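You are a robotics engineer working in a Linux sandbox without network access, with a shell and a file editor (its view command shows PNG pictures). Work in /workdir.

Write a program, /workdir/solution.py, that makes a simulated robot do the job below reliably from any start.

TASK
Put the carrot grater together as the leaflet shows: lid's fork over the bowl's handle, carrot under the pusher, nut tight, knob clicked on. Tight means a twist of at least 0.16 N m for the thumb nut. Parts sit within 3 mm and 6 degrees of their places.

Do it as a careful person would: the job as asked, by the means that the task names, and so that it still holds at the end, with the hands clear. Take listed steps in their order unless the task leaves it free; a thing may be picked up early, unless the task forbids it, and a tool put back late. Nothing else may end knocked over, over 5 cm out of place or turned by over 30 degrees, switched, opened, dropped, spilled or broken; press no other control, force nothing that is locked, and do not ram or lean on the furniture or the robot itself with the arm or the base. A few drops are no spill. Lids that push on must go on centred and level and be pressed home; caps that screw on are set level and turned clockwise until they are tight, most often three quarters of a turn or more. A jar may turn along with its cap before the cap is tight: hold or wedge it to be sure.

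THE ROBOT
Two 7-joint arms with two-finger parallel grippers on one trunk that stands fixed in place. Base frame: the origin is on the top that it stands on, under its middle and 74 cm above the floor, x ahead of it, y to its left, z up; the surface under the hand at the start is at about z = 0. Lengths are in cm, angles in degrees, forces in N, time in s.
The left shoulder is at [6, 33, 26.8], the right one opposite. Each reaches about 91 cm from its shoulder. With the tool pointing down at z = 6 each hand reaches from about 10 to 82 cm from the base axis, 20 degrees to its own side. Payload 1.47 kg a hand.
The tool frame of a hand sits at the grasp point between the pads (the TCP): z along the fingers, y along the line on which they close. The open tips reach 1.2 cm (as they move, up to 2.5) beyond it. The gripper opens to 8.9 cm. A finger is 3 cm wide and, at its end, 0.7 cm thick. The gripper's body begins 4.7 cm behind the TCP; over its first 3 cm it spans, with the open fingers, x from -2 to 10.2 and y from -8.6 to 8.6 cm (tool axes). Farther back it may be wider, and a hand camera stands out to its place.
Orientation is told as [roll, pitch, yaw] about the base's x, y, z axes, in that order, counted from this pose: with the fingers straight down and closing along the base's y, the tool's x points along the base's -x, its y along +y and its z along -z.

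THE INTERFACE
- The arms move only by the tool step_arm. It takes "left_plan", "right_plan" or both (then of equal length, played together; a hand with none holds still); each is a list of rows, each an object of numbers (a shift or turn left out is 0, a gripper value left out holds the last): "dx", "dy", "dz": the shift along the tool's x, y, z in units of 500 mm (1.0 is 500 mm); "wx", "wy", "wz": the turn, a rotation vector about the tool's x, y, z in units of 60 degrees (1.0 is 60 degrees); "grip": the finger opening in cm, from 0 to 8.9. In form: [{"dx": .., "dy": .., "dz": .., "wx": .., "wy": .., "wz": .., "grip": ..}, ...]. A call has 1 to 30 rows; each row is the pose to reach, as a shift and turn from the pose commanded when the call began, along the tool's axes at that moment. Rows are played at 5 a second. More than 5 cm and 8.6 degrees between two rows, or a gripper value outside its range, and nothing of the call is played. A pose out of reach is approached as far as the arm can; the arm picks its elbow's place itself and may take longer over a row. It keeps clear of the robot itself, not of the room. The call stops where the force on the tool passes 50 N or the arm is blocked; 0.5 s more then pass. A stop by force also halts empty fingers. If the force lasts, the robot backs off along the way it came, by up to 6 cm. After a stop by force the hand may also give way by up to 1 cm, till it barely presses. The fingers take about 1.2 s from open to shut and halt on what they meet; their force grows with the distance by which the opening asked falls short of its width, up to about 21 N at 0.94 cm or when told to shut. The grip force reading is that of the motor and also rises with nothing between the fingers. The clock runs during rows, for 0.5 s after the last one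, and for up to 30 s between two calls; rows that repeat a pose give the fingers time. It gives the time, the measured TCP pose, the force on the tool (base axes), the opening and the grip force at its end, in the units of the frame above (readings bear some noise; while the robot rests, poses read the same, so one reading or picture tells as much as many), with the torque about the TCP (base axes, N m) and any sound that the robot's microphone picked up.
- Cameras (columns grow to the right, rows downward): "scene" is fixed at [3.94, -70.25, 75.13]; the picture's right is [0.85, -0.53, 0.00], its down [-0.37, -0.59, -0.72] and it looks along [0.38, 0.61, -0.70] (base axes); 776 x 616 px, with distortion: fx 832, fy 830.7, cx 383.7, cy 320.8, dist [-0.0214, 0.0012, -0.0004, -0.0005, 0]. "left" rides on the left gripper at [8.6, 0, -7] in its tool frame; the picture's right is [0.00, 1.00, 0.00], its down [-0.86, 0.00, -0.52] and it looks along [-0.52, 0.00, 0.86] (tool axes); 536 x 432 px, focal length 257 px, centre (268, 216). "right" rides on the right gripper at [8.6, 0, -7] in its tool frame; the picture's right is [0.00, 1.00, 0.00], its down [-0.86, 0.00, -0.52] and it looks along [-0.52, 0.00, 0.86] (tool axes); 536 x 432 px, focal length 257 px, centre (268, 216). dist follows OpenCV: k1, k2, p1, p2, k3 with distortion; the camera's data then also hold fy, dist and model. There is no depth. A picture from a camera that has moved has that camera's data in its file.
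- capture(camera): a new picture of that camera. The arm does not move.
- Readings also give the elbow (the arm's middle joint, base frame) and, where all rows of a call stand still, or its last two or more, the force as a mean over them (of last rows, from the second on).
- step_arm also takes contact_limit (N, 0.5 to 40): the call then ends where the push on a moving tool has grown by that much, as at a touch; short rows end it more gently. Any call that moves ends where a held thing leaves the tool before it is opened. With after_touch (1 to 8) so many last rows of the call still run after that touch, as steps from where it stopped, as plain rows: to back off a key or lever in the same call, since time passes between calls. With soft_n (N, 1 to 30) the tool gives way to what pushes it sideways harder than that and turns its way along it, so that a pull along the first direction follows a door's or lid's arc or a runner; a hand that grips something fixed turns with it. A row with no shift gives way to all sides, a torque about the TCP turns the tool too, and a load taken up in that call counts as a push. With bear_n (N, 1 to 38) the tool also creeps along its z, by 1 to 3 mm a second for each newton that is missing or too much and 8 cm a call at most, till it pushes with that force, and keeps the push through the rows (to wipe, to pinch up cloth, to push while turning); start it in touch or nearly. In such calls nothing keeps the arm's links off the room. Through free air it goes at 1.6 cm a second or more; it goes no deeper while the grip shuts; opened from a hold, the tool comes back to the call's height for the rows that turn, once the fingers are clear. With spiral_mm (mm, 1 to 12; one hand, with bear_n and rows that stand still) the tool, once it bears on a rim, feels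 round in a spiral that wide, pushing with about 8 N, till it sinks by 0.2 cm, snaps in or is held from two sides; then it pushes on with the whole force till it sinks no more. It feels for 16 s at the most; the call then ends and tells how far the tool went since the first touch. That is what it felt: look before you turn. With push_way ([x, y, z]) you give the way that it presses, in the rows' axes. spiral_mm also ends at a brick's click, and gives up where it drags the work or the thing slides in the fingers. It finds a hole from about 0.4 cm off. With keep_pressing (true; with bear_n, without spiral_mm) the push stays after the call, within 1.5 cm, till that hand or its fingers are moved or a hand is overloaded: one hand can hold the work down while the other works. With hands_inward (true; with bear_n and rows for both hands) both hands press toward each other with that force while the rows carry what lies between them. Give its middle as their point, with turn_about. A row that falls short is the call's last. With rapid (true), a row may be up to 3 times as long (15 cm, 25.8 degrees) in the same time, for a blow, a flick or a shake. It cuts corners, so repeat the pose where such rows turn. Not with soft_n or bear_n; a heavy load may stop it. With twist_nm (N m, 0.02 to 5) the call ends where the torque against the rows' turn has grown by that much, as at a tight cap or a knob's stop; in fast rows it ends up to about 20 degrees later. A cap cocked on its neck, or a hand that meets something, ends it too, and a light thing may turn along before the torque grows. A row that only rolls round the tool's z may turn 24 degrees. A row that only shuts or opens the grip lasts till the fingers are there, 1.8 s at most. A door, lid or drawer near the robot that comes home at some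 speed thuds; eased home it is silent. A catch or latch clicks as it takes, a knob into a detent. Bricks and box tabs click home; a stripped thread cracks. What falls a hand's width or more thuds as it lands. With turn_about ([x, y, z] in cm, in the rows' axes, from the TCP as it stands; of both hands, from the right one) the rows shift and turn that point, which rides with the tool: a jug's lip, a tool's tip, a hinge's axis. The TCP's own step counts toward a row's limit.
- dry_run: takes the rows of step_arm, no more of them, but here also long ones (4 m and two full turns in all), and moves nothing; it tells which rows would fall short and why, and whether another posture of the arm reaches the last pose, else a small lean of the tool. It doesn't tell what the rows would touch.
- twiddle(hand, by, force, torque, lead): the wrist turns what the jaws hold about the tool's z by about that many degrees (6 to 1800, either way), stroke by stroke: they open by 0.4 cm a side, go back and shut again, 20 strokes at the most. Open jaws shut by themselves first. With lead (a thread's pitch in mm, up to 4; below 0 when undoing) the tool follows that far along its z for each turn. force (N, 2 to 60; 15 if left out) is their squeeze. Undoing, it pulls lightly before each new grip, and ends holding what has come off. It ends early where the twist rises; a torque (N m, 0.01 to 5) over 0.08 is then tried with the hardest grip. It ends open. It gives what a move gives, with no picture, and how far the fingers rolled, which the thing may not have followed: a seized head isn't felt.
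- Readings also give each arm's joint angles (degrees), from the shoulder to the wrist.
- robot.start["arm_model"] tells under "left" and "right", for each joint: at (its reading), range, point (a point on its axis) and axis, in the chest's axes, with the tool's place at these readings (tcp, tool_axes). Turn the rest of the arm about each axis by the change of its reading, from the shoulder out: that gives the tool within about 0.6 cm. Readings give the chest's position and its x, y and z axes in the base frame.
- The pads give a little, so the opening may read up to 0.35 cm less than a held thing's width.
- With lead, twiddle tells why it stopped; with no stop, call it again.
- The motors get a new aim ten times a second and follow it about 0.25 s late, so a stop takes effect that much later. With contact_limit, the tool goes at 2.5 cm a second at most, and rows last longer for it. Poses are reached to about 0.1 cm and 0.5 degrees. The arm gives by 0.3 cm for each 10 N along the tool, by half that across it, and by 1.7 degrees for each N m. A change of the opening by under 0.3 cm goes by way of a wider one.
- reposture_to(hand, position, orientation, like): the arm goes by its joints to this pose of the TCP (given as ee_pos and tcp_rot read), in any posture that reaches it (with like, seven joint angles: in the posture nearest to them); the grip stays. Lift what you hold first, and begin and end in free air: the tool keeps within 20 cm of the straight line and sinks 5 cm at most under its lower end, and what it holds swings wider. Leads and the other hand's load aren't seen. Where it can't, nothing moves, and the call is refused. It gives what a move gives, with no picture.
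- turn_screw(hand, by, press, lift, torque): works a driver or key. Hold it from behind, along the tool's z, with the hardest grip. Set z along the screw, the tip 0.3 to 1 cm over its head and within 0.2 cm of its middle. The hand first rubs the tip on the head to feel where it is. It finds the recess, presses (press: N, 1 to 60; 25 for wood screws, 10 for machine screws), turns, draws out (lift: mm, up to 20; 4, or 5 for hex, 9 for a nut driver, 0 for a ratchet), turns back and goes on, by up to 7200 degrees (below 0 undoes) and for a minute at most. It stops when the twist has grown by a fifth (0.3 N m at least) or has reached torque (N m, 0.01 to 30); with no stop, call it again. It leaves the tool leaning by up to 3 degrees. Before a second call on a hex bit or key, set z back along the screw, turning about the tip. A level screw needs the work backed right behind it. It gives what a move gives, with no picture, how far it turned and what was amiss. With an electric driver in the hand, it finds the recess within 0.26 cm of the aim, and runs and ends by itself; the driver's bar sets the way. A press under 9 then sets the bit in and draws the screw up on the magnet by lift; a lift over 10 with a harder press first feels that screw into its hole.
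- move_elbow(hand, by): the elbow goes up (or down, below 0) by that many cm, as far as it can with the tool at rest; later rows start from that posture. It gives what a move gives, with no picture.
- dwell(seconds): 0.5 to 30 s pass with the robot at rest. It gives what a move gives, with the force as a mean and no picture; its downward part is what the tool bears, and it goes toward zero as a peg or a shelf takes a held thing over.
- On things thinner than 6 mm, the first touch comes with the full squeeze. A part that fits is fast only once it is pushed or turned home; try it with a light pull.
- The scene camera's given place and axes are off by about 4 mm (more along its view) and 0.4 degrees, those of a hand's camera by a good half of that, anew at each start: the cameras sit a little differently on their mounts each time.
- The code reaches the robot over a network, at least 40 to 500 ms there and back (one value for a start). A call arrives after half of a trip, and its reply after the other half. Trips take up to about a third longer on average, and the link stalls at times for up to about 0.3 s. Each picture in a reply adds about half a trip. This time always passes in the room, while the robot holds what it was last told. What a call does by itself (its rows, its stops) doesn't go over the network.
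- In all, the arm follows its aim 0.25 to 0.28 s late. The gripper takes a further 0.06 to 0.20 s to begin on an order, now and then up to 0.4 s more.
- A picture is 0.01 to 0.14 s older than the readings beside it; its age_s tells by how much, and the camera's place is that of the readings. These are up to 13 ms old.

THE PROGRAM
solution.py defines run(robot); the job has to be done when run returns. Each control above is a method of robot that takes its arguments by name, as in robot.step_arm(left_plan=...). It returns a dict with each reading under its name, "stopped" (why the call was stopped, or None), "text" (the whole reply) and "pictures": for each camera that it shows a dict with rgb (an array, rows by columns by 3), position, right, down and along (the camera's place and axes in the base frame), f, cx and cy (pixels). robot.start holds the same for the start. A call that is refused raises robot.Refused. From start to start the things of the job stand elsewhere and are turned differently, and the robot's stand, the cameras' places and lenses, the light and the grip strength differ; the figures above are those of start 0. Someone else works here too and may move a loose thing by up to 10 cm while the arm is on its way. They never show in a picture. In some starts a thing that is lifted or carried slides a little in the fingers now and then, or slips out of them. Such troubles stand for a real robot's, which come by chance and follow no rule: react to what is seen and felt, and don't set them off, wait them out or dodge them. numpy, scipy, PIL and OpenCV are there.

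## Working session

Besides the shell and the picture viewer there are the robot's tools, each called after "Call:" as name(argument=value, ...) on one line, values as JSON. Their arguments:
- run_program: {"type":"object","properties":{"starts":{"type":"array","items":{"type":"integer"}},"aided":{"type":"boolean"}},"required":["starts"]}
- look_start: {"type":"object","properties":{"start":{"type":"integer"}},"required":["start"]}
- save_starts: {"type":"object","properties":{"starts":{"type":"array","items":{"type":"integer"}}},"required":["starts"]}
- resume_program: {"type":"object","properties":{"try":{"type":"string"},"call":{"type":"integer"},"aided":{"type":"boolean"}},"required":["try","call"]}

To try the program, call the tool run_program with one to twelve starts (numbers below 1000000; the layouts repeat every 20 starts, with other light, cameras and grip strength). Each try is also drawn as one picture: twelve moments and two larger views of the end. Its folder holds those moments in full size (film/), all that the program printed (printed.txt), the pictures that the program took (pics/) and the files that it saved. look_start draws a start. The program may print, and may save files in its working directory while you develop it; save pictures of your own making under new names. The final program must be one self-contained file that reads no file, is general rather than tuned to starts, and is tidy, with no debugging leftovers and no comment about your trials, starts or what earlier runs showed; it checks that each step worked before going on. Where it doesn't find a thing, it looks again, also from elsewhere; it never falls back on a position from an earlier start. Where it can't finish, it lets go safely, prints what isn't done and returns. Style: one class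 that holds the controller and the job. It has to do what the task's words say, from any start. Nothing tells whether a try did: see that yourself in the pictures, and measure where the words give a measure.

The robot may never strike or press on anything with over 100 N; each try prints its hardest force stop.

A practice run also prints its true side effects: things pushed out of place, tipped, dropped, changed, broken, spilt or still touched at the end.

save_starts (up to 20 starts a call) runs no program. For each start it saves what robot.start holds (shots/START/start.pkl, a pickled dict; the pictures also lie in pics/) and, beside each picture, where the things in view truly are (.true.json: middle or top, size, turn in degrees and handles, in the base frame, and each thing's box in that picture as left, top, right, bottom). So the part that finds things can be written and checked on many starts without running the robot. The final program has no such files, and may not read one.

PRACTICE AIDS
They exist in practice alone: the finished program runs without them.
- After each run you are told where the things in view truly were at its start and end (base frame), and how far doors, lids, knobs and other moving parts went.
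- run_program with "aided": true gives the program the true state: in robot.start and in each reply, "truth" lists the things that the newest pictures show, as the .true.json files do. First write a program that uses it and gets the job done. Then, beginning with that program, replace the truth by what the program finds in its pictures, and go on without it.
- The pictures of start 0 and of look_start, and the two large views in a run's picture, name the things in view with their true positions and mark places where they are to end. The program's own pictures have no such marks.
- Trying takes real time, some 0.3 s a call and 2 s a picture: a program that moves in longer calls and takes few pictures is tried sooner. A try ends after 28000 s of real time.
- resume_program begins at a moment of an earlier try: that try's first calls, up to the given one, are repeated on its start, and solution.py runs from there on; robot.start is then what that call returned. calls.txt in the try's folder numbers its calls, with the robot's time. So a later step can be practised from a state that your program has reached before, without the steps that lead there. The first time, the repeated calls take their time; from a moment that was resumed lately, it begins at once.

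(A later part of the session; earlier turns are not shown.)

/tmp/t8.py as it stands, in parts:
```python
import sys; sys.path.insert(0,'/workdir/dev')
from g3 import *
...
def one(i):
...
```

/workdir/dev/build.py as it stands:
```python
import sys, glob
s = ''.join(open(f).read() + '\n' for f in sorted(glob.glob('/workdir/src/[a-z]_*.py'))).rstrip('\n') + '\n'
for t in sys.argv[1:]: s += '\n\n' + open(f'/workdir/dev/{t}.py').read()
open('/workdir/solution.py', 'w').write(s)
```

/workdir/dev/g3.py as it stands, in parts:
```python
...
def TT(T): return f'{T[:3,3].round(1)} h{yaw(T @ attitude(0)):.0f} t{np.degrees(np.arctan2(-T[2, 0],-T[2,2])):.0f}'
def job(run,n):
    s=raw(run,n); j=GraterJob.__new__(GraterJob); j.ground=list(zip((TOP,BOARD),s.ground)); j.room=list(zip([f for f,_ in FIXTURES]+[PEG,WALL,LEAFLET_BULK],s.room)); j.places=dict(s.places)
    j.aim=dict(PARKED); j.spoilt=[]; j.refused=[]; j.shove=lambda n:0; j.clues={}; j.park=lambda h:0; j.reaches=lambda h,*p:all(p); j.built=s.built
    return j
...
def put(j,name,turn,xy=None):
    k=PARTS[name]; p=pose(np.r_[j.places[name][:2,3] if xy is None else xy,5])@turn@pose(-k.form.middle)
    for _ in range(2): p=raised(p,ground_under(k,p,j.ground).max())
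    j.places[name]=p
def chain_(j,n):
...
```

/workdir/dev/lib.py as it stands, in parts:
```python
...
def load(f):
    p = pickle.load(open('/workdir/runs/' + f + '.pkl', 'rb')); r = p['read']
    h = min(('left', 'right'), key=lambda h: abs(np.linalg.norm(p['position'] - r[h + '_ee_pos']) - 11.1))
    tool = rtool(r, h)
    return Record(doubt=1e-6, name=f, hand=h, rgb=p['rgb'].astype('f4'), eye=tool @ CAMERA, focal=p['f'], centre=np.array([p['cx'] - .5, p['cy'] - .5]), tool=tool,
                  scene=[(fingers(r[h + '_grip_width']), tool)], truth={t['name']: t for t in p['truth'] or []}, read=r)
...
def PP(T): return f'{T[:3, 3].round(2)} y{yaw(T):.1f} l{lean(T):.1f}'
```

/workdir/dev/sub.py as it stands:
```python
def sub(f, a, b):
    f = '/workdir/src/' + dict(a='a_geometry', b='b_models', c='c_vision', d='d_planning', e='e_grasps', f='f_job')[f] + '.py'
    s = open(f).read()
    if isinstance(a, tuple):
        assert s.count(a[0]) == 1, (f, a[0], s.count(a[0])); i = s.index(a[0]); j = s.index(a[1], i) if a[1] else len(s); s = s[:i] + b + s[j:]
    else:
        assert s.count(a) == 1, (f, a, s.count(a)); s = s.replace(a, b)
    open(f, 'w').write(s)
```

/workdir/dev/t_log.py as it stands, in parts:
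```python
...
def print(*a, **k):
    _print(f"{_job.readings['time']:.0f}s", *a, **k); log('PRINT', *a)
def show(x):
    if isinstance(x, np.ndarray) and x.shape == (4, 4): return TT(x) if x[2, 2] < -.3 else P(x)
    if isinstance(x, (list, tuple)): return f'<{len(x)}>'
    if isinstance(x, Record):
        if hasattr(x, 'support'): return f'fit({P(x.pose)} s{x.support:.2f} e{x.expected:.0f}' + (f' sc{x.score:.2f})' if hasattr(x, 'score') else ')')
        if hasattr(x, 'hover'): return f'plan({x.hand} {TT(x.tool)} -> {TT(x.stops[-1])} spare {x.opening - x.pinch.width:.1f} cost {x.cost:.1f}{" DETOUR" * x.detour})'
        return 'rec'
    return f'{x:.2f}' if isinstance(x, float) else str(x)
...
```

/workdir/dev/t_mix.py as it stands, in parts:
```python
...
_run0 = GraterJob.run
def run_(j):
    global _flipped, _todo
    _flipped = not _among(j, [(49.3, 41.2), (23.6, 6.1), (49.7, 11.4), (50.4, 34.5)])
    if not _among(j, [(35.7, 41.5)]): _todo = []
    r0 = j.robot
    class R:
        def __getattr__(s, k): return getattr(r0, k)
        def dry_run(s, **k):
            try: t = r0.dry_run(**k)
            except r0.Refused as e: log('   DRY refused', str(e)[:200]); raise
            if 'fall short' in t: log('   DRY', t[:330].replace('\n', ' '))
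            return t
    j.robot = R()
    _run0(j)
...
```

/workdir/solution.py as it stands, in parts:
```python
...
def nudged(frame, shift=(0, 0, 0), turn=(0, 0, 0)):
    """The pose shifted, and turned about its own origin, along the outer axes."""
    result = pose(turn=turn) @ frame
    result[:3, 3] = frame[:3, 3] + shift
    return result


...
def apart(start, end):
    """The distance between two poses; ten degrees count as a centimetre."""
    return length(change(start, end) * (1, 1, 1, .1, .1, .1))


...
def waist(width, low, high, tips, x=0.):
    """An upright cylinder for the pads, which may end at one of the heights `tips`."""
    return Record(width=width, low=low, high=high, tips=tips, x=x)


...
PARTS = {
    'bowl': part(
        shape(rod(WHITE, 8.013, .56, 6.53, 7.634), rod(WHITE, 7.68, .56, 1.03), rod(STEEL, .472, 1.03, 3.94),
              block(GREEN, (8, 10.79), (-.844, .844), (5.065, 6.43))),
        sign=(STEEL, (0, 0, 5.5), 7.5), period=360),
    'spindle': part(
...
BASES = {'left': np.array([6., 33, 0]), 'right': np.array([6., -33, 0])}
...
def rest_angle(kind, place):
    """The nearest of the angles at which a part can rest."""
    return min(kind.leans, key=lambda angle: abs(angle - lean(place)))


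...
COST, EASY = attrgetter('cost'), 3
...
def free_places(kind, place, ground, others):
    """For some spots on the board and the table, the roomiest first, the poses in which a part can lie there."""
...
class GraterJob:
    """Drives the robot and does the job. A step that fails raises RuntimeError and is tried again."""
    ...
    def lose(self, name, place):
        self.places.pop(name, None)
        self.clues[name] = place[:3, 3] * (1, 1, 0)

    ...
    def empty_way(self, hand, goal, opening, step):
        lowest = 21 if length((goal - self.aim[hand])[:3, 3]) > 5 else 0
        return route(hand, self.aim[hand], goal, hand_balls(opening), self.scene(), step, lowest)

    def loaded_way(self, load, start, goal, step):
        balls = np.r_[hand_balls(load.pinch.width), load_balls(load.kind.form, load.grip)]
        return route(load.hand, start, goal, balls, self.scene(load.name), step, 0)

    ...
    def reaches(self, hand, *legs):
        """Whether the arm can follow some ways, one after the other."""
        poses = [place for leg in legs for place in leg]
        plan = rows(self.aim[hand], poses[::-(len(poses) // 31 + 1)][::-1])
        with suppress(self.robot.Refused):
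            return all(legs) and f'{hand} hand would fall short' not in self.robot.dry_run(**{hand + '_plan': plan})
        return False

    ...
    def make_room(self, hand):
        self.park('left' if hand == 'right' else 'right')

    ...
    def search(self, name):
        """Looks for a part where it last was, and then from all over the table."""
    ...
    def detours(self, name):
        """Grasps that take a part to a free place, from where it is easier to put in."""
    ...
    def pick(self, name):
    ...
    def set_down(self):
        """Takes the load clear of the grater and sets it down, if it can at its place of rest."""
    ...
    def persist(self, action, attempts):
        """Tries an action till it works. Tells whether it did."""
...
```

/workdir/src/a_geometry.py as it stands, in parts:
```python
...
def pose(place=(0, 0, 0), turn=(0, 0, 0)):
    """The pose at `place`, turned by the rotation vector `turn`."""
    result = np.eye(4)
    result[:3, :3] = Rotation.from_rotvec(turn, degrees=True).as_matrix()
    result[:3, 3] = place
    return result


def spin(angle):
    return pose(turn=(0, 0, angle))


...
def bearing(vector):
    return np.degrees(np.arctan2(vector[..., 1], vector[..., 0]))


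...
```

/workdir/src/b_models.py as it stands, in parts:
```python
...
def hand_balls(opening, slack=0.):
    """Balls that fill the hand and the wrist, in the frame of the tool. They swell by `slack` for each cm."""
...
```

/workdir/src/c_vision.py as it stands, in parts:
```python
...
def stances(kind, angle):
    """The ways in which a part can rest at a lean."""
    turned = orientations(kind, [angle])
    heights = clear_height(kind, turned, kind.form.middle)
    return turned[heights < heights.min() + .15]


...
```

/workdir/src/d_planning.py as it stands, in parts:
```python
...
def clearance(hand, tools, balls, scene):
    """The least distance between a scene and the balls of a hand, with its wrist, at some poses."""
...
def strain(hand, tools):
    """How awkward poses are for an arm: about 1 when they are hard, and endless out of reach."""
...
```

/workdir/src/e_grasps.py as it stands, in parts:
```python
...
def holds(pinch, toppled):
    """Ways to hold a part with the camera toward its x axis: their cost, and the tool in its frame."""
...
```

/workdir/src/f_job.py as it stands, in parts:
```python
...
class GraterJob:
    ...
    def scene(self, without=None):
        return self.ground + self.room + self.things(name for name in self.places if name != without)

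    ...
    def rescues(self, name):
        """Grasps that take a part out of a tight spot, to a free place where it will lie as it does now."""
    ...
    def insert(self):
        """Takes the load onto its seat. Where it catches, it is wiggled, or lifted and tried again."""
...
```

```bash
cd /workdir; export OMP_NUM_THREADS=1 OPENBLAS_NUM_THREADS=1; sed -i "s/split(' | ')\[:2\]/split(' | ')[:4]/" /tmp/t8.py; timeout 280 python3 /tmp/t8.py "[('049_start2016',65),('049_start2016',68),('048_start1094',61),('048_start2016',78),13]"
```

```text
('049_start2016', 65) [ 36.94 -31.82   2.3 ] y114.4 l176.2: r w1.28 s2.2 [ 39.9 -32.8   4. ] h-17 t-4 > [24.8 18.   4.6] h100 t-8 c0.9 (26s) l w1.28 s2.2 [24.8 18.5  4.7] h-80 t8 > [ 22.4 -17.6   4.7] h-140 t8 c1.5 (27s) r w1.28 s2.0 [ 22.9 -17.1   5.1] h40 t12 > [26.2 17.6  5.1] h-20 t12 c1.6 (28s)
('049_start2016', 68) [ 32.67 -30.92   2.78] y-34.1 l153.2: NONE (29s) STUCK
('048_start1094', 61) [18.49 -3.87  1.14] y-79.5: NONE (13s) STUCK
('048_start2016', 78) [ 55.   -29.42   1.15] y39.9: r w1.28 s2.0 [ 57.1 -28.2   3. ] h-137 t17 > [25.2 17.2  4. ] h-20 t20 c1.9 (17s) l w0.67 s2.2 [22.9 21.2  4. ] h-110 t-20 > [24.2 15.   5.6] h-20 t35 c2.6 (2s) l w2.38 s2.2 [25.9 20.6  3.7] h-95 t-0 > [34.2 -2.  17.3] h-76 t0 c0.9 (0s)
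13 2008 [12.11 -6.8   1.2 ] y98.5: l w1.28 s1.2 [11.3 -4.4  3. ] h-86 t16 > [22.8 21.3  4.1] h-30 t20 c1.7 (18s) l w0.67 s2.2 [18.2 20.6  4.1] h60 t-20 > [23.8 23.5  5.7] h-30 t35 c2.7 (2s) l w2.38 s2.2 [20.6 17.8  4.1] h-90 t40 > [33.8  3.9 17.7] h120 t40 c1.3 (0s)
```

```bash
cd /workdir; export OMP_NUM_THREADS=1 OPENBLAS_NUM_THREADS=1; cat > /tmp/t10.py <<'E'
import sys; sys.path.insert(0,'/tmp')
import t8
from t8 import *
def go(j,name):
    k=PARTS[name]; start=j.places[name]; others=j.scene(name)[2:]
    print(PP(start),'axes',start[:3,:3].T.round(2).tolist(),'board',j.ground[1][1][:3,3].round(1), {n:p[:2,3].round(1).tolist() for n,p in j.places.items() if n in('nut','knob')})
    pinch=k.rough[0]; ax=start@pinch.frame
    for cost,hold in holds(pinch,True):
        g=ax@spin(bearing(ax[2,:2])+180*(hold[0,2]>0))@hold
        c=[clearance('right',g,hand_balls(pinch.width+w),s) for w in (.5,1.2) for s in (j.ground,[(k.form,start)],others)]
        if min(c)>-.3: print('  ',TT(g),np.round(c,2),[round(float(strain(h,g)),1) for h in BASES])
    return ''
t8.go=go
for i in [('049_start2016',68),('048_start1094',61)]: one(i)
E
python3 /tmp/t10.py | awk 'NR<60' > /tmp/a.txt &
cat > /tmp/t11.py <<'E'
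import sys; sys.path.insert(0,'/workdir/dev')
from g3 import *
k=PARTS['crank']; S=stances(k,170.5); print(len(S), sorted({round(s[2,0],2) for s in S}))
for h in (0,120):
    j=job('049_start2016',65); put(j,'crank',spin(h)@pose(turn=(0,-170.5,0)),(24,17)); print(j.places['crank'][2,:3],chain_(j,'crank'),flush=True)
E
timeout 100 python3 /tmp/t11.py; wait; cat /tmp/a.txt
```

```text
108 [np.float64(0.14), np.float64(0.17)]
[ 0.165  0.    -0.986] crank [26.91 17.    2.6 ] y0.0 l170.5: | l w1.34 s2.2 [19.6 17.   4. ] h-0 t-61 > [28.1 18.   8.7] h0 t42 c3.1 (27s) | l w2.38 s2.2 [22.3 18.   3.7] h0 t0 > [34.2 -2.  17.3] h-91 t-0 c1.0 (0s)
[ 0.165  0.    -0.986] crank [22.54 19.52  2.6 ] y120.0 l170.5: | r w1.28 s2.2 [24.3 16.5  4.3] h120 t9 > [ 21.5 -18.3   4.3] h30 t9 c1.5 (30s) | r w1.28 s2.0 [ 21.5 -18.3   4.3] h30 t9 > [25.5 17.7  4.3] h150 t9 c1.5 (29s) | l w1.34 s2.2 [28.6 15.9  4.3] h-30 t35 > [25.  21.3  8.4] h-90 t-67 c2.9 (4s)
[ 32.67 -30.92   2.78] y-34.1 l153.2 axes [[0.95, -0.31, -0.07], [-0.25, -0.86, 0.45], [-0.19, -0.41, -0.89]] board [34.2 -2.   1. ] {'knob': [24.2, -36.4], 'nut': [26.4, -29.8]}
   [ 33.6 -31.5   3.5] h-18 t-41 [-0.21 -0.17  0.55 -0.19  0.13  0.55] [0.9, inf]
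   [ 33.6 -31.5   3.9] h-18 t-41 [0.19 0.   0.57 0.2  0.24 0.57] [0.9, inf]
   [ 33.6 -31.5   4.3] h-18 t-41 [0.59 0.02 0.58 0.6  0.29 0.58] [0.9, inf]
   [ 34.1 -31.7   3.5] h-18 t-41 [-0.24  0.08  0.87 -0.23  0.36  0.87] [0.9, inf]
   [ 34.1 -31.7   3.9] h-18 t-41 [0.16 0.09 0.89 0.17 0.43 0.89] [0.9, inf]
   [ 34.1 -31.7   4.3] h-18 t-41 [0.56 0.09 0.9  0.57 0.44 0.9 ] [0.9, inf]
   [ 34.1 -31.7   3.8] h-18 t-31 [-0.01  0.07  0.97  0.    0.33  0.97] [0.8, inf]
   [ 34.1 -31.7   4.2] h-18 t-31 [0.38 0.09 0.85 0.4  0.36 0.85] [0.8, inf]
   [ 34.1 -31.7   4.6] h-18 t-31 [0.78 0.1  0.72 0.8  0.44 0.72] [0.8, inf]
   [ 34.6 -31.8   3.7] h-18 t-31 [-0.05  0.08  1.19 -0.03  0.43  1.19] [0.8, inf]
   [ 34.6 -31.8   4.1] h-18 t-31 [0.35 0.09 1.07 0.37 0.43 1.07] [0.8, inf]
   [ 34.6 -31.8   4.5] h-18 t-31 [0.75 0.1  0.95 0.77 0.44 0.95] [0.8, inf]
   [ 34.8 -31.9   3.6] h-18 t-16 [-0.1   0.08  2.21 -0.09  0.43  2.21] [1.0, 1.2]
   [ 34.8 -31.9   4. ] h-18 t-16 [0.3  0.09 2.23 0.31 0.44 2.23] [1.0, 1.1]
   [ 34.8 -31.9   4.4] h-18 t-16 [0.7  0.08 2.24 0.71 0.43 2.24] [1.0, 1.0]
   [ 35.3 -32.1   3.6] h-18 t-16 [-0.14  0.08  2.64 -0.12  0.43  2.64] [1.0, 1.1]
   [ 35.3 -32.1   4. ] h-18 t-16 [0.26 0.09 2.66 0.28 0.44 2.66] [1.0, 1.1]
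   [ 35.3 -32.1   4.4] h-18 t-16 [0.66 0.08 2.68 0.68 0.43 2.68] [1.0, 1.0]
   [ 35.7 -32.2   3.7] h-18 t4 [0.16 0.09 5.   0.18 0.43 5.  ] [inf, 0.0]
   [ 35.7 -32.2   4.1] h-18 t4 [0.56 0.09 5.   0.58 0.44 5.  ] [inf, 0.0]
   [ 36.2 -32.3   3.7] h-18 t4 [0.13 0.09 5.   0.14 0.43 5.  ] [inf, 0.0]
   [ 36.2 -32.4   4.1] h-18 t4 [0.53 0.09 5.   0.54 0.44 5.  ] [inf, 0.0]
   [ 36.4 -32.4   3.5] h-18 t24 [-0.27  0.08  5.   -0.25  0.43  5.  ] [inf, 0.0]
   [ 36.4 -32.4   3.9] h-18 t24 [0.13 0.09 5.   0.15 0.44 5.  ] [inf, 0.0]
   [ 36.5 -32.4   4.3] h-18 t24 [0.53 0.08 5.   0.55 0.43 5.  ] [inf, 0.0]
   [ 36.9 -32.6   3.9] h-18 t24 [0.1  0.09 5.   0.11 0.44 5.  ] [inf, 0.0]
   [ 36.9 -32.6   4.3] h-18 t24 [0.5  0.08 5.   0.51 0.43 5.  ] [inf, 0.0]
   [ 36.8 -32.6   3.6] h-18 t39 [-0.17  0.08  5.   -0.16  0.43  5.  ] [inf, 0.0]
   [ 36.8 -32.6   4. ] h-18 t39 [0.23 0.09 5.   0.24 0.43 5.  ] [inf, 0.0]
   [ 36.8 -32.6   4.4] h-18 t39 [0.63 0.1  5.   0.64 0.44 5.  ] [inf, 0.0]
   [ 37.3 -32.7   3.5] h-18 t39 [-0.2   0.08  5.   -0.19  0.43  5.  ] [inf, 0.0]
   [ 37.3 -32.7   3.9] h-18 t39 [0.19 0.09 5.   0.21 0.43 5.  ] [inf, 0.0]
   [ 37.3 -32.7   4.3] h-18 t39 [0.59 0.1  5.   0.61 0.44 5.  ] [inf, 0.0]
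   [ 37.  -32.6   4.1] h-18 t49 [-0.02  0.09  5.   -0.02  0.44  5.  ] [inf, 0.1]
   [ 37.5 -32.8   4.1] h-18 t49 [-0.06  0.09  5.   -0.06  0.44  5.  ] [inf, 0.1]
   [ 37.  -32.6   3.4] h162 t-59 [-0.11  0.08  4.95 -0.1   0.43  4.95] [inf, inf]
   [ 37.  -32.6   3.7] h162 t-59 [0.29 0.09 4.92 0.29 0.44 4.92] [inf, inf]
   [ 37.5 -32.8   3.3] h162 t-59 [-0.15  0.08  4.48 -0.14  0.43  4.48] [inf, inf]
   [ 37.5 -32.8   3.7] h162 t-59 [0.25 0.09 4.45 0.26 0.44 4.45] [inf, inf]
   [ 37.  -32.6   3.7] h162 t-49 [0.05 0.09 5.   0.06 0.43 5.  ] [inf, inf]
   [ 37.  -32.6   4.1] h162 t-49 [0.44 0.09 5.   0.46 0.44 5.  ] [inf, inf]
   [ 37.4 -32.8   3.7] h162 t-49 [0.01 0.09 5.   0.02 0.43 5.  ] [inf, inf]
   [ 37.5 -32.8   4.1] h162 t-49 [0.41 0.09 5.   0.42 0.44 5.  ] [inf, inf]
   [ 36.8 -32.6   3.6] h162 t-39 [-0.17  0.08  5.   -0.16  0.43  5.  ] [inf, inf]
   [ 36.8 -32.6   4. ] h162 t-39 [0.23 0.09 5.   0.24 0.43 5.  ] [inf, inf]
   [ 36.8 -32.6   4.4] h162 t-39 [0.63 0.1  5.   0.64 0.44 5.  ] [inf, inf]
   [ 37.3 -32.7   3.5] h162 t-39 [-0.2   0.08  5.   -0.19  0.43  5.  ] [inf, inf]
   [ 37.3 -32.7   3.9] h162 t-39 [0.19 0.09 5.   0.21 0.43 5.  ] [inf, inf]
   [ 37.3 -32.7   4.3] h162 t-39 [0.59 0.1  5.   0.61 0.44 5.  ] [inf, inf]
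   [ 36.4 -32.4   3.5] h162 t-24 [-0.27  0.08  5.   -0.25  0.43  5.  ] [inf, inf]
   [ 36.4 -32.4   3.9] h162 t-24 [0.13 0.09 5.   0.15 0.44 5.  ] [inf, inf]
   [ 36.5 -32.4   4.3] h162 t-24 [0.53 0.08 5.   0.55 0.43 5.  ] [inf, inf]
   [ 36.9 -32.6   3.9] h162 t-24 [0.1  0.09 5.   0.11 0.44 5.  ] [inf, inf]
   [ 36.9 -32.6   4.3] h162 t-24 [0.5  0.08 5.   0.51 0.43 5.  ] [inf, inf]
   [ 35.7 -32.2   3.7] h162 t-4 [0.16 0.09 5.   0.18 0.43 5.  ] [inf, inf]
   [ 35.7 -32.2   4.1] h162 t-4 [0.56 0.09 5.   0.58 0.44 5.  ] [inf, inf]
   [ 36.2 -32.3   3.7] h162 t-4 [0.13 0.09 5.   0.14 0.43 5.  ] [inf, inf]
   [ 36.2 -32.4   4.1] h162 t-4 [0.53 0.09 5.   0.54 0.44 5.  ] [inf, inf]
```

```bash
cd /workdir; export OMP_NUM_THREADS=1 OPENBLAS_NUM_THREADS=1; cmp solution.py keep/v050.py && echo "solution.py is the clean 12/12 build"; grep -n "rough\|def rescues\|def detours" src/*.py | cut -c1-160; cat > /tmp/ed.py <<'E'
import sys; sys.path.insert(0,'/workdir/dev')
from sub import sub
sub('b','rough=(waist(1.28, 1.2, 6.6, (1.7, 2.2), (0, 0, .62), (0, 90, 0)),),',
        'rough=[waist(width, 1.2, 6.6, (1.7, 2.3), (0, 0, .62), (0, 90, 0)) for width in (.95, 1.4)],')
sub('f','''    def detours(self, name):
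        """Grasps that take a part to a free place, from where it is easier to put in."""
        kind, start, others = PARTS[name], self.places[name], self.scene(name)[len(self.ground):]
''','''    def detours(self, name, start, spots):
        """Grasps that take a part to one of so many free spots, from where it is easier to put in."""
        kind, others = PARTS[name], self.scene(name)[len(self.ground):]
''')
sub('f','islice(free_places(kind, rest, self.ground, others), 8)','islice(free_places(kind, rest, self.ground, others), spots)')
sub('f',('    def rescues(self, name):','            hand, stops = grasp.hand'),'''    def rescues(self, name, start):
        """Grasps that take a part as it lies out of a tight spot, to a place where a detour can begin."""
        kind, others = PARTS[name], self.scene(name)[len(self.ground):]
        rest = min(stances(kind, rest_angle(kind, start)), key=lambda stance: apart(stance, start))
        places = chain(*islice(free_places(kind, nudged(rest, start[:3, 3]), self.ground, others), 3))
        options = [islice(self.options(name, start, pinch, [place]), 1) for pinch, place in product(kind.rough, places)]
        for grasp in sorted(chain(*options), key=attrgetter('pinch.width', 'cost')):
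            if any(self.detours(name, grasp.goal, 1)):
                yield grasp

    def plan(self, name):
        """Chooses the easiest grasp that takes a part to its seat, if need be by a detour."""
        start = self.places[name]
        first, later = tee(islice(self.options(name, start, PARTS[name].pinches[0]), 25))
        easy = takewhile(lambda grasp: grasp.cost < EASY, first)
        for grasp in chain(easy, self.detours(name, start, 8), later, self.rescues(name, start)):
''')
E
python3 /tmp/ed.py && timeout 400 python3 /tmp/t8.py "[('049_start2016',65),('049_start2016',68),('048_start1094',61),('048_start2016',78),13]"
```

```text
solution.py is the clean 12/12 build
src/a_geometry.py:122:    """A solid of revolution about the upright through (x, 0); (r, z) runs anticlockwise."""
src/b_models.py:6:def part(form, sign, period, leans=(), pinches=(), rough=(), seat=(0, 0, 0), key=None, catches=()):
src/b_models.py:13:    rough: more pinches, which only serve to take it out of a tight spot.
src/b_models.py:17:    return Record(form=form, sign=sign, period=period, leans={0: 0, **dict(leans)}, pinches=pinches, rough=rough,
src/b_models.py:70:        rough=(waist(1.28, 1.2, 6.6, (1.7, 2.2), (0, 0, .62), (0, 90, 0)),),
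src/c_vision.py:231:    """Rays through round patches of a colour, about `radius` wide, and the height of the ground."""
src/f_job.py:77:        """Moves a hand through the poses. Tells whether it got to the last one."""
src/f_job.py:421:    def detours(self, name):
src/f_job.py:437:    def rescues(self, name):
src/f_job.py:443:            options = [self.options(name, start, pinch, rests) for pinch in kind.pinches + kind.rough if rests]
('049_start2016', 65) [ 36.94 -31.82   2.3 ] y114.4 l176.2: r w1.4 s2.2 [ 40.6 -33.    3.9] h-17 t16 > [ 22.8 -18.1   4.6] h-20 t12 c0.6 (43s) r w1.34 s2.0 [ 25.5 -19.1   4.6] h158 t-47 > [ 35.6 -24.6   7.1] h-76 t60 c3.6 (25s) r w2.38 s2.2 [ 37.9 -18.4   3.7] h55 t0 > [34.2 -2.  17.3] h74 t-0 c0.7 (0s)
('049_start2016', 68) [ 32.67 -30.92   2.78] y-34.1 l153.2: r w1.4 s2.2 [ 36.3 -32.4   4.1] h-18 t4 > [38.  14.9  4.6] h42 t-9 c0.5 (36s) l w1.34 s1.2 [39.7 17.5  4.6] h38 t47 > [26.4 21.6  7.1] h-76 t-60 c2.8 (4s) l w2.38 s2.2 [24.1 15.4  3.7] h55 t0 > [34.2 -2.  17.3] h-106 t-0 c0.9 (0s)
('048_start1094', 61) [18.49 -3.87  1.14] y-79.5: NONE (21s) STUCK
('048_start2016', 78) [ 55.   -29.42   1.15] y39.9: r w0.95 s2.0 [ 57.6 -27.8   2.9] h-137 t17 > [ 22.  -18.7   4. ] h10 t20 c1.4 (25s) r w0.67 s2.2 [ 18.6 -16.3   4. ] h100 t20 > [22.8 15.8  5.6] h130 t-35 c2.1 (2s) l w2.38 s2.2 [27.1 19.8  3.7] h-125 t-0 > [34.2 -2.  17.3] h-76 t0 c0.9 (0s)
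13 2008 [12.11 -6.8   1.2 ] y98.5: l w0.95 s1.2 [11.3 -4.4  3. ] h-86 t16 > [22.8 21.3  4.1] h-30 t20 c1.7 (27s) l w0.67 s2.2 [18.2 20.6  4.1] h60 t-20 > [23.8 23.5  5.7] h-30 t35 c2.7 (2s) l w2.38 s2.2 [20.6 17.8  4.1] h-90 t40 > [33.8  3.9 17.7] h120 t40 c1.3 (0s)
```

```bash
cd /workdir; export OMP_NUM_THREADS=1 OPENBLAS_NUM_THREADS=1; cat > dev/t_rescue.py <<'E'
def _forced(j, source):
    for grasp in source:
        hand, stops = grasp.hand, grasp.stops
        j.make_room(hand)
        if j.reaches(hand, j.empty_way(hand, grasp.hover, grasp.opening, 30), [grasp.tool], j.loaded_way(grasp, grasp.hover, stops[0], 30), stops[-2:]):
            j.grasp = grasp; log('FORCED', grasp.pinch.width, show(grasp)); return grasp
    raise LookupError('no forced plan')
def _topples(j, name):
    kind, start, others = PARTS[name], j.places[name], j.scene(name)[len(j.ground):]
    out = []
    for side in (-1, 1):
        for places in islice(free_places(kind, start @ pose(turn=(side * 66, 0, 0)), j.ground, others), 1, 4):
            out += list(islice(j.options(name, start, kind.pinches[0], places), 4))
    return sorted(out, key=COST)
def run_(j):
    j.persist(j.survey, 3); j.persist(partial(j.install, 'spindle'), 5)
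    def via():
        if j.load: j.set_down()
        else: j.pick('crank'); j.set_down()
    j.plan = lambda n: _forced(j, _topples(j, n))
    j.persist(via, 3)
    if 'crank' in j.places: j.lose('crank', j.places['crank'])
    j.search('crank'); print('TOPPLED', P(j.places['crank']))
    j.plan = lambda n: _forced(j, j.rescues(n, j.places[n]))
    print('RESCUE', j.persist(via, 3), j.grasp.pinch.width, 'crank' in j.places and P(j.places['crank']))
    del j.plan
    def upright_():
        if j.load: j.set_down()
        j.pick('crank')
        if j.load.detour: j.set_down(); j.pick('crank')
        if j.load.detour: raise RuntimeError('still detour')
    print('READY', j.persist(upright_, 4))
    if j.load: j.set_down()
GraterJob.run = run_
E
python3 dev/build.py t_log t_rescue; python3 -c "import ast;ast.parse(open('solution.py').read())"; sed -i "s/for i in \[.*\]: one/for i in [('048_start1094',61)]: one/; s/min(c)>-.3/min(c)>-.25/" /tmp/t10.py; timeout 60 python3 /tmp/t10.py | head -30
cat > /tmp/t12.py <<'E'
import sys; sys.path.insert(0,'/workdir/dev')
from g3 import *
s=open('/workdir/dev/t_rescue.py').read(); exec(s[s.index('def _topples'):s.index('def run_')])
for run in ('049_start2016','049_start1032'):
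    j=job(run,first(run,'crank')); print([(TT(g.tool),TT(g.stops[-1]),round(g.cost,1)) for g in _topples(j,'crank')[:2]])
E
timeout 60 python3 /tmp/t12.py
```

```text
[18.49 -3.87  1.14] y-79.5 l90.0 axes [[0.25, -0.97, -0.07], [0.02, -0.07, 1.0], [-0.97, -0.25, -0.0]] board [39.2  8.   1. ] {'knob': [17.6, -7.3], 'nut': [27.9, -19.5]}
[]
[]
```

```bash
cd /workdir; export OMP_NUM_THREADS=1 OPENBLAS_NUM_THREADS=1; sed -i 's/kind.pinches\[0\], places/kind.pinches[1], [raised(p, .4) for p in places]/; s/side \* 66/side * 82/' dev/t_rescue.py; timeout 90 python3 /tmp/t12.py; python3 dev/build.py t_log t_rescue
```

```text
[('[ 36.7 -43.    4.2] h-17 t40', '[33.5 12.8  3.9] h-17 t-42', np.float64(1.7)), ('[ 36.7 -43.    4.2] h-17 t40', '[ 39.2 -24.5   3.9] h73 t-42', np.float64(2.0))]
[('[ 15.6 -24.4   4.1] h45 t40', '[29.1 17.3  3.9] h15 t-42', np.float64(1.9)), ('[ 15.5 -24.2   4.1] h60 t40', '[ 20.1 -12.5   3.9] h22 t-42', np.float64(2.2))]
```

Call:
run_program(starts=[2016,1032,2001,2003,2006,2010], aided=true)

```text
start 2016: the program ran to its end; ended at 520 s after 169 calls; force stops 0; side effects: none; picture: runs/052_start2016/film.png
truly, at the start (base frame, cm): drive spindle middle [35.7, 41.5, 1.3], turned -140.0 degrees; grating disc middle [40.8, -21.7, 1.8], turned 89.0 degrees; grater lid middle [30.1, 16.3, 3.7], turned 3.0 degrees; carrot piece middle [20.2, -31.3, 2.9], turned 115.0 degrees; food pusher middle [53.0, 24.9, 2.2], turned -80.0 degrees; crank arm middle [36.7, -39.8, 1.3], turned -108.0 degrees; thumb nut middle [26.4, -29.7, 1.7], turned -67.0 degrees; crank knob middle [24.1, -36.3, 1.5], turned -77.0 degrees; leaflet middle [59.2, -2.0, 13.3], turned -90.0 degrees; grater bowl middle [34.2, -3.4, 4.3], turned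 -90.0 degrees; grater board middle [32.2, -2.0, 1.9], turned -90.0 degrees
truly, at the end (base frame, cm): drive spindle middle [34.2, -2.0, 9.5], turned -83.0 degrees; grating disc middle [40.8, -21.7, 1.8], turned 89.0 degrees; grater lid middle [34.4, 20.9, 3.7], turned 0.0 degrees; carrot piece middle [20.2, -31.3, 2.9], turned 115.0 degrees; food pusher middle [53.0, 24.9, 2.2], turned -80.0 degrees; crank arm middle [22.9, -18.0, 2.3], turned -84.0 degrees; thumb nut middle [26.4, -29.7, 1.7], turned -67.0 degrees; crank knob middle [24.1, -36.3, 1.5], turned -77.0 degrees; grater bowl middle [34.2, -3.4, 4.3], turned -90.0 degrees; grater board middle [32.2, -2.0, 1.9], turned -90.0 degrees; leaflet middle [59.4, -2.0, 13.3], turned -90.0 degrees
299s TOPPLED [40.27  9.33  2.16] y8.1 l90.0
376s RESCUE True 0.95 [19.8  -6.74  2.13] y-19.5 l90.0
456s Trouble: the crank is not where it was.
509s READY True
touches {'spindle': 1, 'crank': 4} real 792

start 1032: the program ran to its end; ended at 461 s after 176 calls; force stops 0; side effects: none; picture: runs/052_start1032/film.png
truly, at the start (base frame, cm): drive spindle middle [23.6, 6.1, 8.7], turned -100.0 degrees; grating disc middle [31.8, -37.9, 1.3], turned 23.0 degrees; grater lid middle [28.8, 26.2, 3.7], turned -128.0 degrees; carrot piece middle [51.4, -11.3, 2.9], turned -73.0 degrees; food pusher middle [24.7, -0.4, 3.2], turned 61.0 degrees; crank arm middle [12.9, -22.8, 1.3], turned -45.0 degrees; thumb nut middle [28.3, -19.9, 1.7], turned -91.0 degrees; crank knob middle [24.1, -25.0, 2.5], turned -129.0 degrees; grater bowl middle [39.2, -3.4, 4.3], turned -90.0 degrees; grater board middle [37.2, -2.0, 1.9], turned -90.0 degrees; leaflet middle [64.8, -3.3, 13.3], turned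 -91.0 degrees
truly, at the end (base frame, cm): drive spindle middle [39.2, -2.0, 9.5], turned -138.0 degrees; grating disc middle [31.8, -37.9, 1.3], turned 23.0 degrees; grater lid middle [28.8, 26.2, 3.7], turned -128.0 degrees; carrot piece middle [51.4, -11.3, 2.9], turned -73.0 degrees; food pusher middle [24.7, -0.4, 3.2], turned 61.0 degrees; crank arm middle [42.9, 15.5, 2.0], turned -12.0 degrees; thumb nut middle [28.3, -19.9, 1.7], turned -91.0 degrees; crank knob middle [24.1, -25.0, 2.5], turned -129.0 degrees; grater bowl middle [39.2, -3.4, 4.3], turned -90.0 degrees; grater board middle [37.2, -2.0, 1.9], turned -90.0 degrees; leaflet middle [64.8, -3.3, 13.3], turned -91.0 degrees
313s TOPPLED [44.66 17.17  2.2 ] y-112.0 l90.0
377s RESCUE True 0.95 [40.96 17.2   2.18] y-20.7 l90.0
398s Trouble: the fingers did not close on the crank.
414s Trouble: the fingers did not close on the crank.
446s Trouble: the fingers did not close on the crank.
461s Trouble: the fingers did not close on the crank.
461s READY False
touches {'spindle': 1, 'crank': 2} real 674

start 2001: the program ran to its end; ended at 567 s after 188 calls; force stops 0; side effects: none; picture: runs/052_start2001/film.png
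truly, at the start (base frame, cm): drive spindle middle [51.2, 11.0, 8.7], turned 2.0 degrees; grating disc middle [36.5, -30.0, 1.5], turned 78.0 degrees; grater lid middle [38.5, 33.3, 3.7], turned -26.0 degrees; carrot piece middle [23.0, -5.3, 2.9], turned 38.0 degrees; food pusher middle [55.4, 35.5, 2.2], turned -99.0 degrees; crank arm middle [23.3, -13.1, 2.3], turned -100.0 degrees; thumb nut middle [17.2, -22.7, 0.7], turned -166.0 degrees; crank knob middle [28.3, -6.0, 2.5], turned -113.0 degrees; grater bowl middle [39.2, 1.6, 4.3], turned -90.0 degrees; grater board middle [37.2, 3.0, 1.9], turned -90.0 degrees; leaflet middle [64.9, 1.8, 13.3], turned -90.0 degrees
truly, at the end (base frame, cm): drive spindle middle [39.2, 3.0, 9.5], turned -60.0 degrees; grating disc middle [36.5, -30.0, 1.5], turned 78.0 degrees; grater lid middle [38.5, 33.3, 3.7], turned -26.0 degrees; carrot piece middle [23.0, -5.3, 2.9], turned 38.0 degrees; crank arm middle [25.2, 19.0, 2.3], turned -14.0 degrees; thumb nut middle [17.2, -22.7, 0.7], turned -166.0 degrees; crank knob middle [28.3, -6.0, 2.5], turned -113.0 degrees; grater bowl middle [39.2, 1.6, 4.3], turned -90.0 degrees; grater board middle [37.2, 3.0, 1.9], turned -90.0 degrees
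234s Trouble: the crank slipped out of the fingers.
355s TOPPLED [ 40.17 -14.91   2.15] y14.6 l90.0
429s RESCUE True 0.95 [30.77 15.03  2.09] y109.6 l90.0
505s Trouble: the crank is not where it was.
556s READY True
touches {'spindle': 1, 'crank': 4} real 858

start 2003: the program ran to its end; ended at 469 s after 176 calls; force stops 0; side effects: none; picture: runs/052_start2003/film.png
truly, at the start (base frame, cm): drive spindle middle [51.4, 31.1, 7.7], turned -13.0 degrees; grating disc middle [44.2, -30.2, 1.8], turned -18.0 degrees; grater lid middle [29.2, 21.6, 3.7], turned -107.0 degrees; carrot piece middle [17.4, -30.2, 1.3], turned 100.0 degrees; food pusher middle [55.6, 24.6, 2.2], turned -179.0 degrees; crank arm middle [15.3, -12.0, 1.3], turned -23.0 degrees; thumb nut middle [33.8, -17.8, 1.7], turned 154.0 degrees; crank knob middle [24.4, -35.3, 1.5], turned -168.0 degrees; grater bowl middle [39.2, -3.4, 4.3], turned -90.0 degrees; grater board middle [37.2, -2.0, 1.9], turned -90.0 degrees; leaflet middle [64.2, -2.0, 13.3], turned -90.0 degrees
truly, at the end (base frame, cm): drive spindle middle [39.2, -2.0, 9.5], turned -45.0 degrees; grater lid middle [29.2, 21.6, 3.7], turned -107.0 degrees; food pusher middle [55.6, 24.6, 2.2], turned -179.0 degrees; crank arm middle [46.6, 15.3, 2.0], turned -8.0 degrees; grater bowl middle [39.2, -3.4, 4.3], turned -90.0 degrees; leaflet middle [64.2, -2.0, 13.3], turned -90.0 degrees; grater board middle [37.2, -2.0, 1.9], turned -90.0 degrees
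232s Trouble: the crank slipped out of the fingers.
347s TOPPLED [43.39 15.66  2.14] y1.3 l90.0
394s RESCUE True 0.95 [44.18 17.23  2.1 ] y-20.6 l90.0
422s Trouble: the fingers did not close on the crank.
439s Trouble: the fingers did not close on the crank.
454s Trouble: the fingers did not close on the crank.
468s Trouble: the fingers did not close on the crank.
468s READY False
touches {'spindle': 1, 'crank': 2} real 727

start 2006: the program ran to its end; ended at 356 s after 119 calls; force stops 0; side effects: none; picture: runs/052_start2006/film.png
truly, at the start (base frame, cm): drive spindle middle [52.1, 22.5, 8.7], turned -18.0 degrees; grating disc middle [44.7, -29.5, 1.8], turned -70.0 degrees; grater lid middle [26.8, 15.7, 3.7], turned 22.0 degrees; food pusher middle [47.1, 8.6, 3.2], turned -38.0 degrees; crank arm middle [11.7, -21.9, 1.3], turned -149.0 degrees; thumb nut middle [32.1, -24.2, 1.7], turned 71.0 degrees; grater bowl middle [39.2, -8.4, 4.3], turned -90.0 degrees; grater board middle [37.2, -7.0, 1.9], turned -90.0 degrees; leaflet middle [64.2, -7.0, 13.3], turned -90.0 degrees
truly, at the end (base frame, cm): drive spindle middle [39.2, -6.9, 9.5], turned -43.0 degrees; grating disc middle [44.7, -29.5, 1.8], turned -70.0 degrees; grater lid middle [26.8, 15.7, 3.7], turned 22.0 degrees; carrot piece middle [24.4, -35.1, 2.9], turned -162.0 degrees; food pusher middle [47.1, 8.6, 3.2], turned -38.0 degrees; crank arm middle [15.7, -19.2, 1.3], turned -120.0 degrees; thumb nut middle [32.1, -24.2, 1.7], turned 71.0 degrees; crank knob middle [19.5, -7.3, 1.1], turned 80.0 degrees; grater bowl middle [39.2, -8.4, 4.3], turned -90.0 degrees; grater board middle [37.2, -7.0, 1.9], turned -90.0 degrees
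204s Trouble: no forced plan.
225s TOPPLED [ 14.06 -20.51   0.03] y-149.4 l0.0
292s RESCUE True 1.4 False
345s READY True
touches {'spindle': 1, 'crank': 1} real 539

start 2010: the program ran to its end; ended at 520 s after 182 calls; force stops 0; side effects: none; picture: runs/052_start2010/film.png
truly, at the start (base frame, cm): drive spindle middle [49.7, 11.4, 8.7], turned 51.0 degrees; grating disc middle [44.9, -43.9, 1.8], turned 13.0 degrees; grater lid middle [30.4, 10.2, 3.7], turned 15.0 degrees; carrot piece middle [20.6, -51.0, 1.9], turned -22.0 degrees; food pusher middle [28.7, -4.6, 3.2], turned 27.0 degrees; crank arm middle [28.9, -40.8, 2.3], turned -50.0 degrees; thumb nut middle [26.0, -15.8, 1.7], turned 133.0 degrees; crank knob middle [15.5, -40.3, 1.5], turned 36.0 degrees; grater bowl middle [39.2, -18.4, 4.3], turned -90.0 degrees; leaflet middle [64.6, -17.0, 13.3], turned -90.0 degrees; grater board middle [37.2, -17.0, 1.9], turned -90.0 degrees
truly, at the end (base frame, cm): drive spindle middle [39.2, -17.0, 9.5], turned 27.0 degrees; grating disc middle [44.9, -43.9, 1.8], turned 13.0 degrees; grater lid middle [30.4, 10.2, 3.7], turned 15.0 degrees; carrot piece middle [20.6, -51.0, 1.9], turned -22.0 degrees; food pusher middle [28.7, -4.6, 3.2], turned 27.0 degrees; crank arm middle [49.4, 21.8, 1.3], turned -17.0 degrees; thumb nut middle [26.0, -15.8, 1.7], turned 133.0 degrees; crank knob middle [15.5, -40.3, 1.5], turned 36.0 degrees; grater bowl middle [39.2, -18.4, 4.3], turned -90.0 degrees
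335s TOPPLED [37.19 21.44  1.15] y4.8 l90.0
402s RESCUE True 0.95 [46.88 23.14  1.12] y-20.8 l90.0
425s Trouble: the fingers did not close on the crank.
442s Trouble: the fingers did not close on the crank.
509s READY True
touches {'spindle': 1, 'crank': 4} real 795
```

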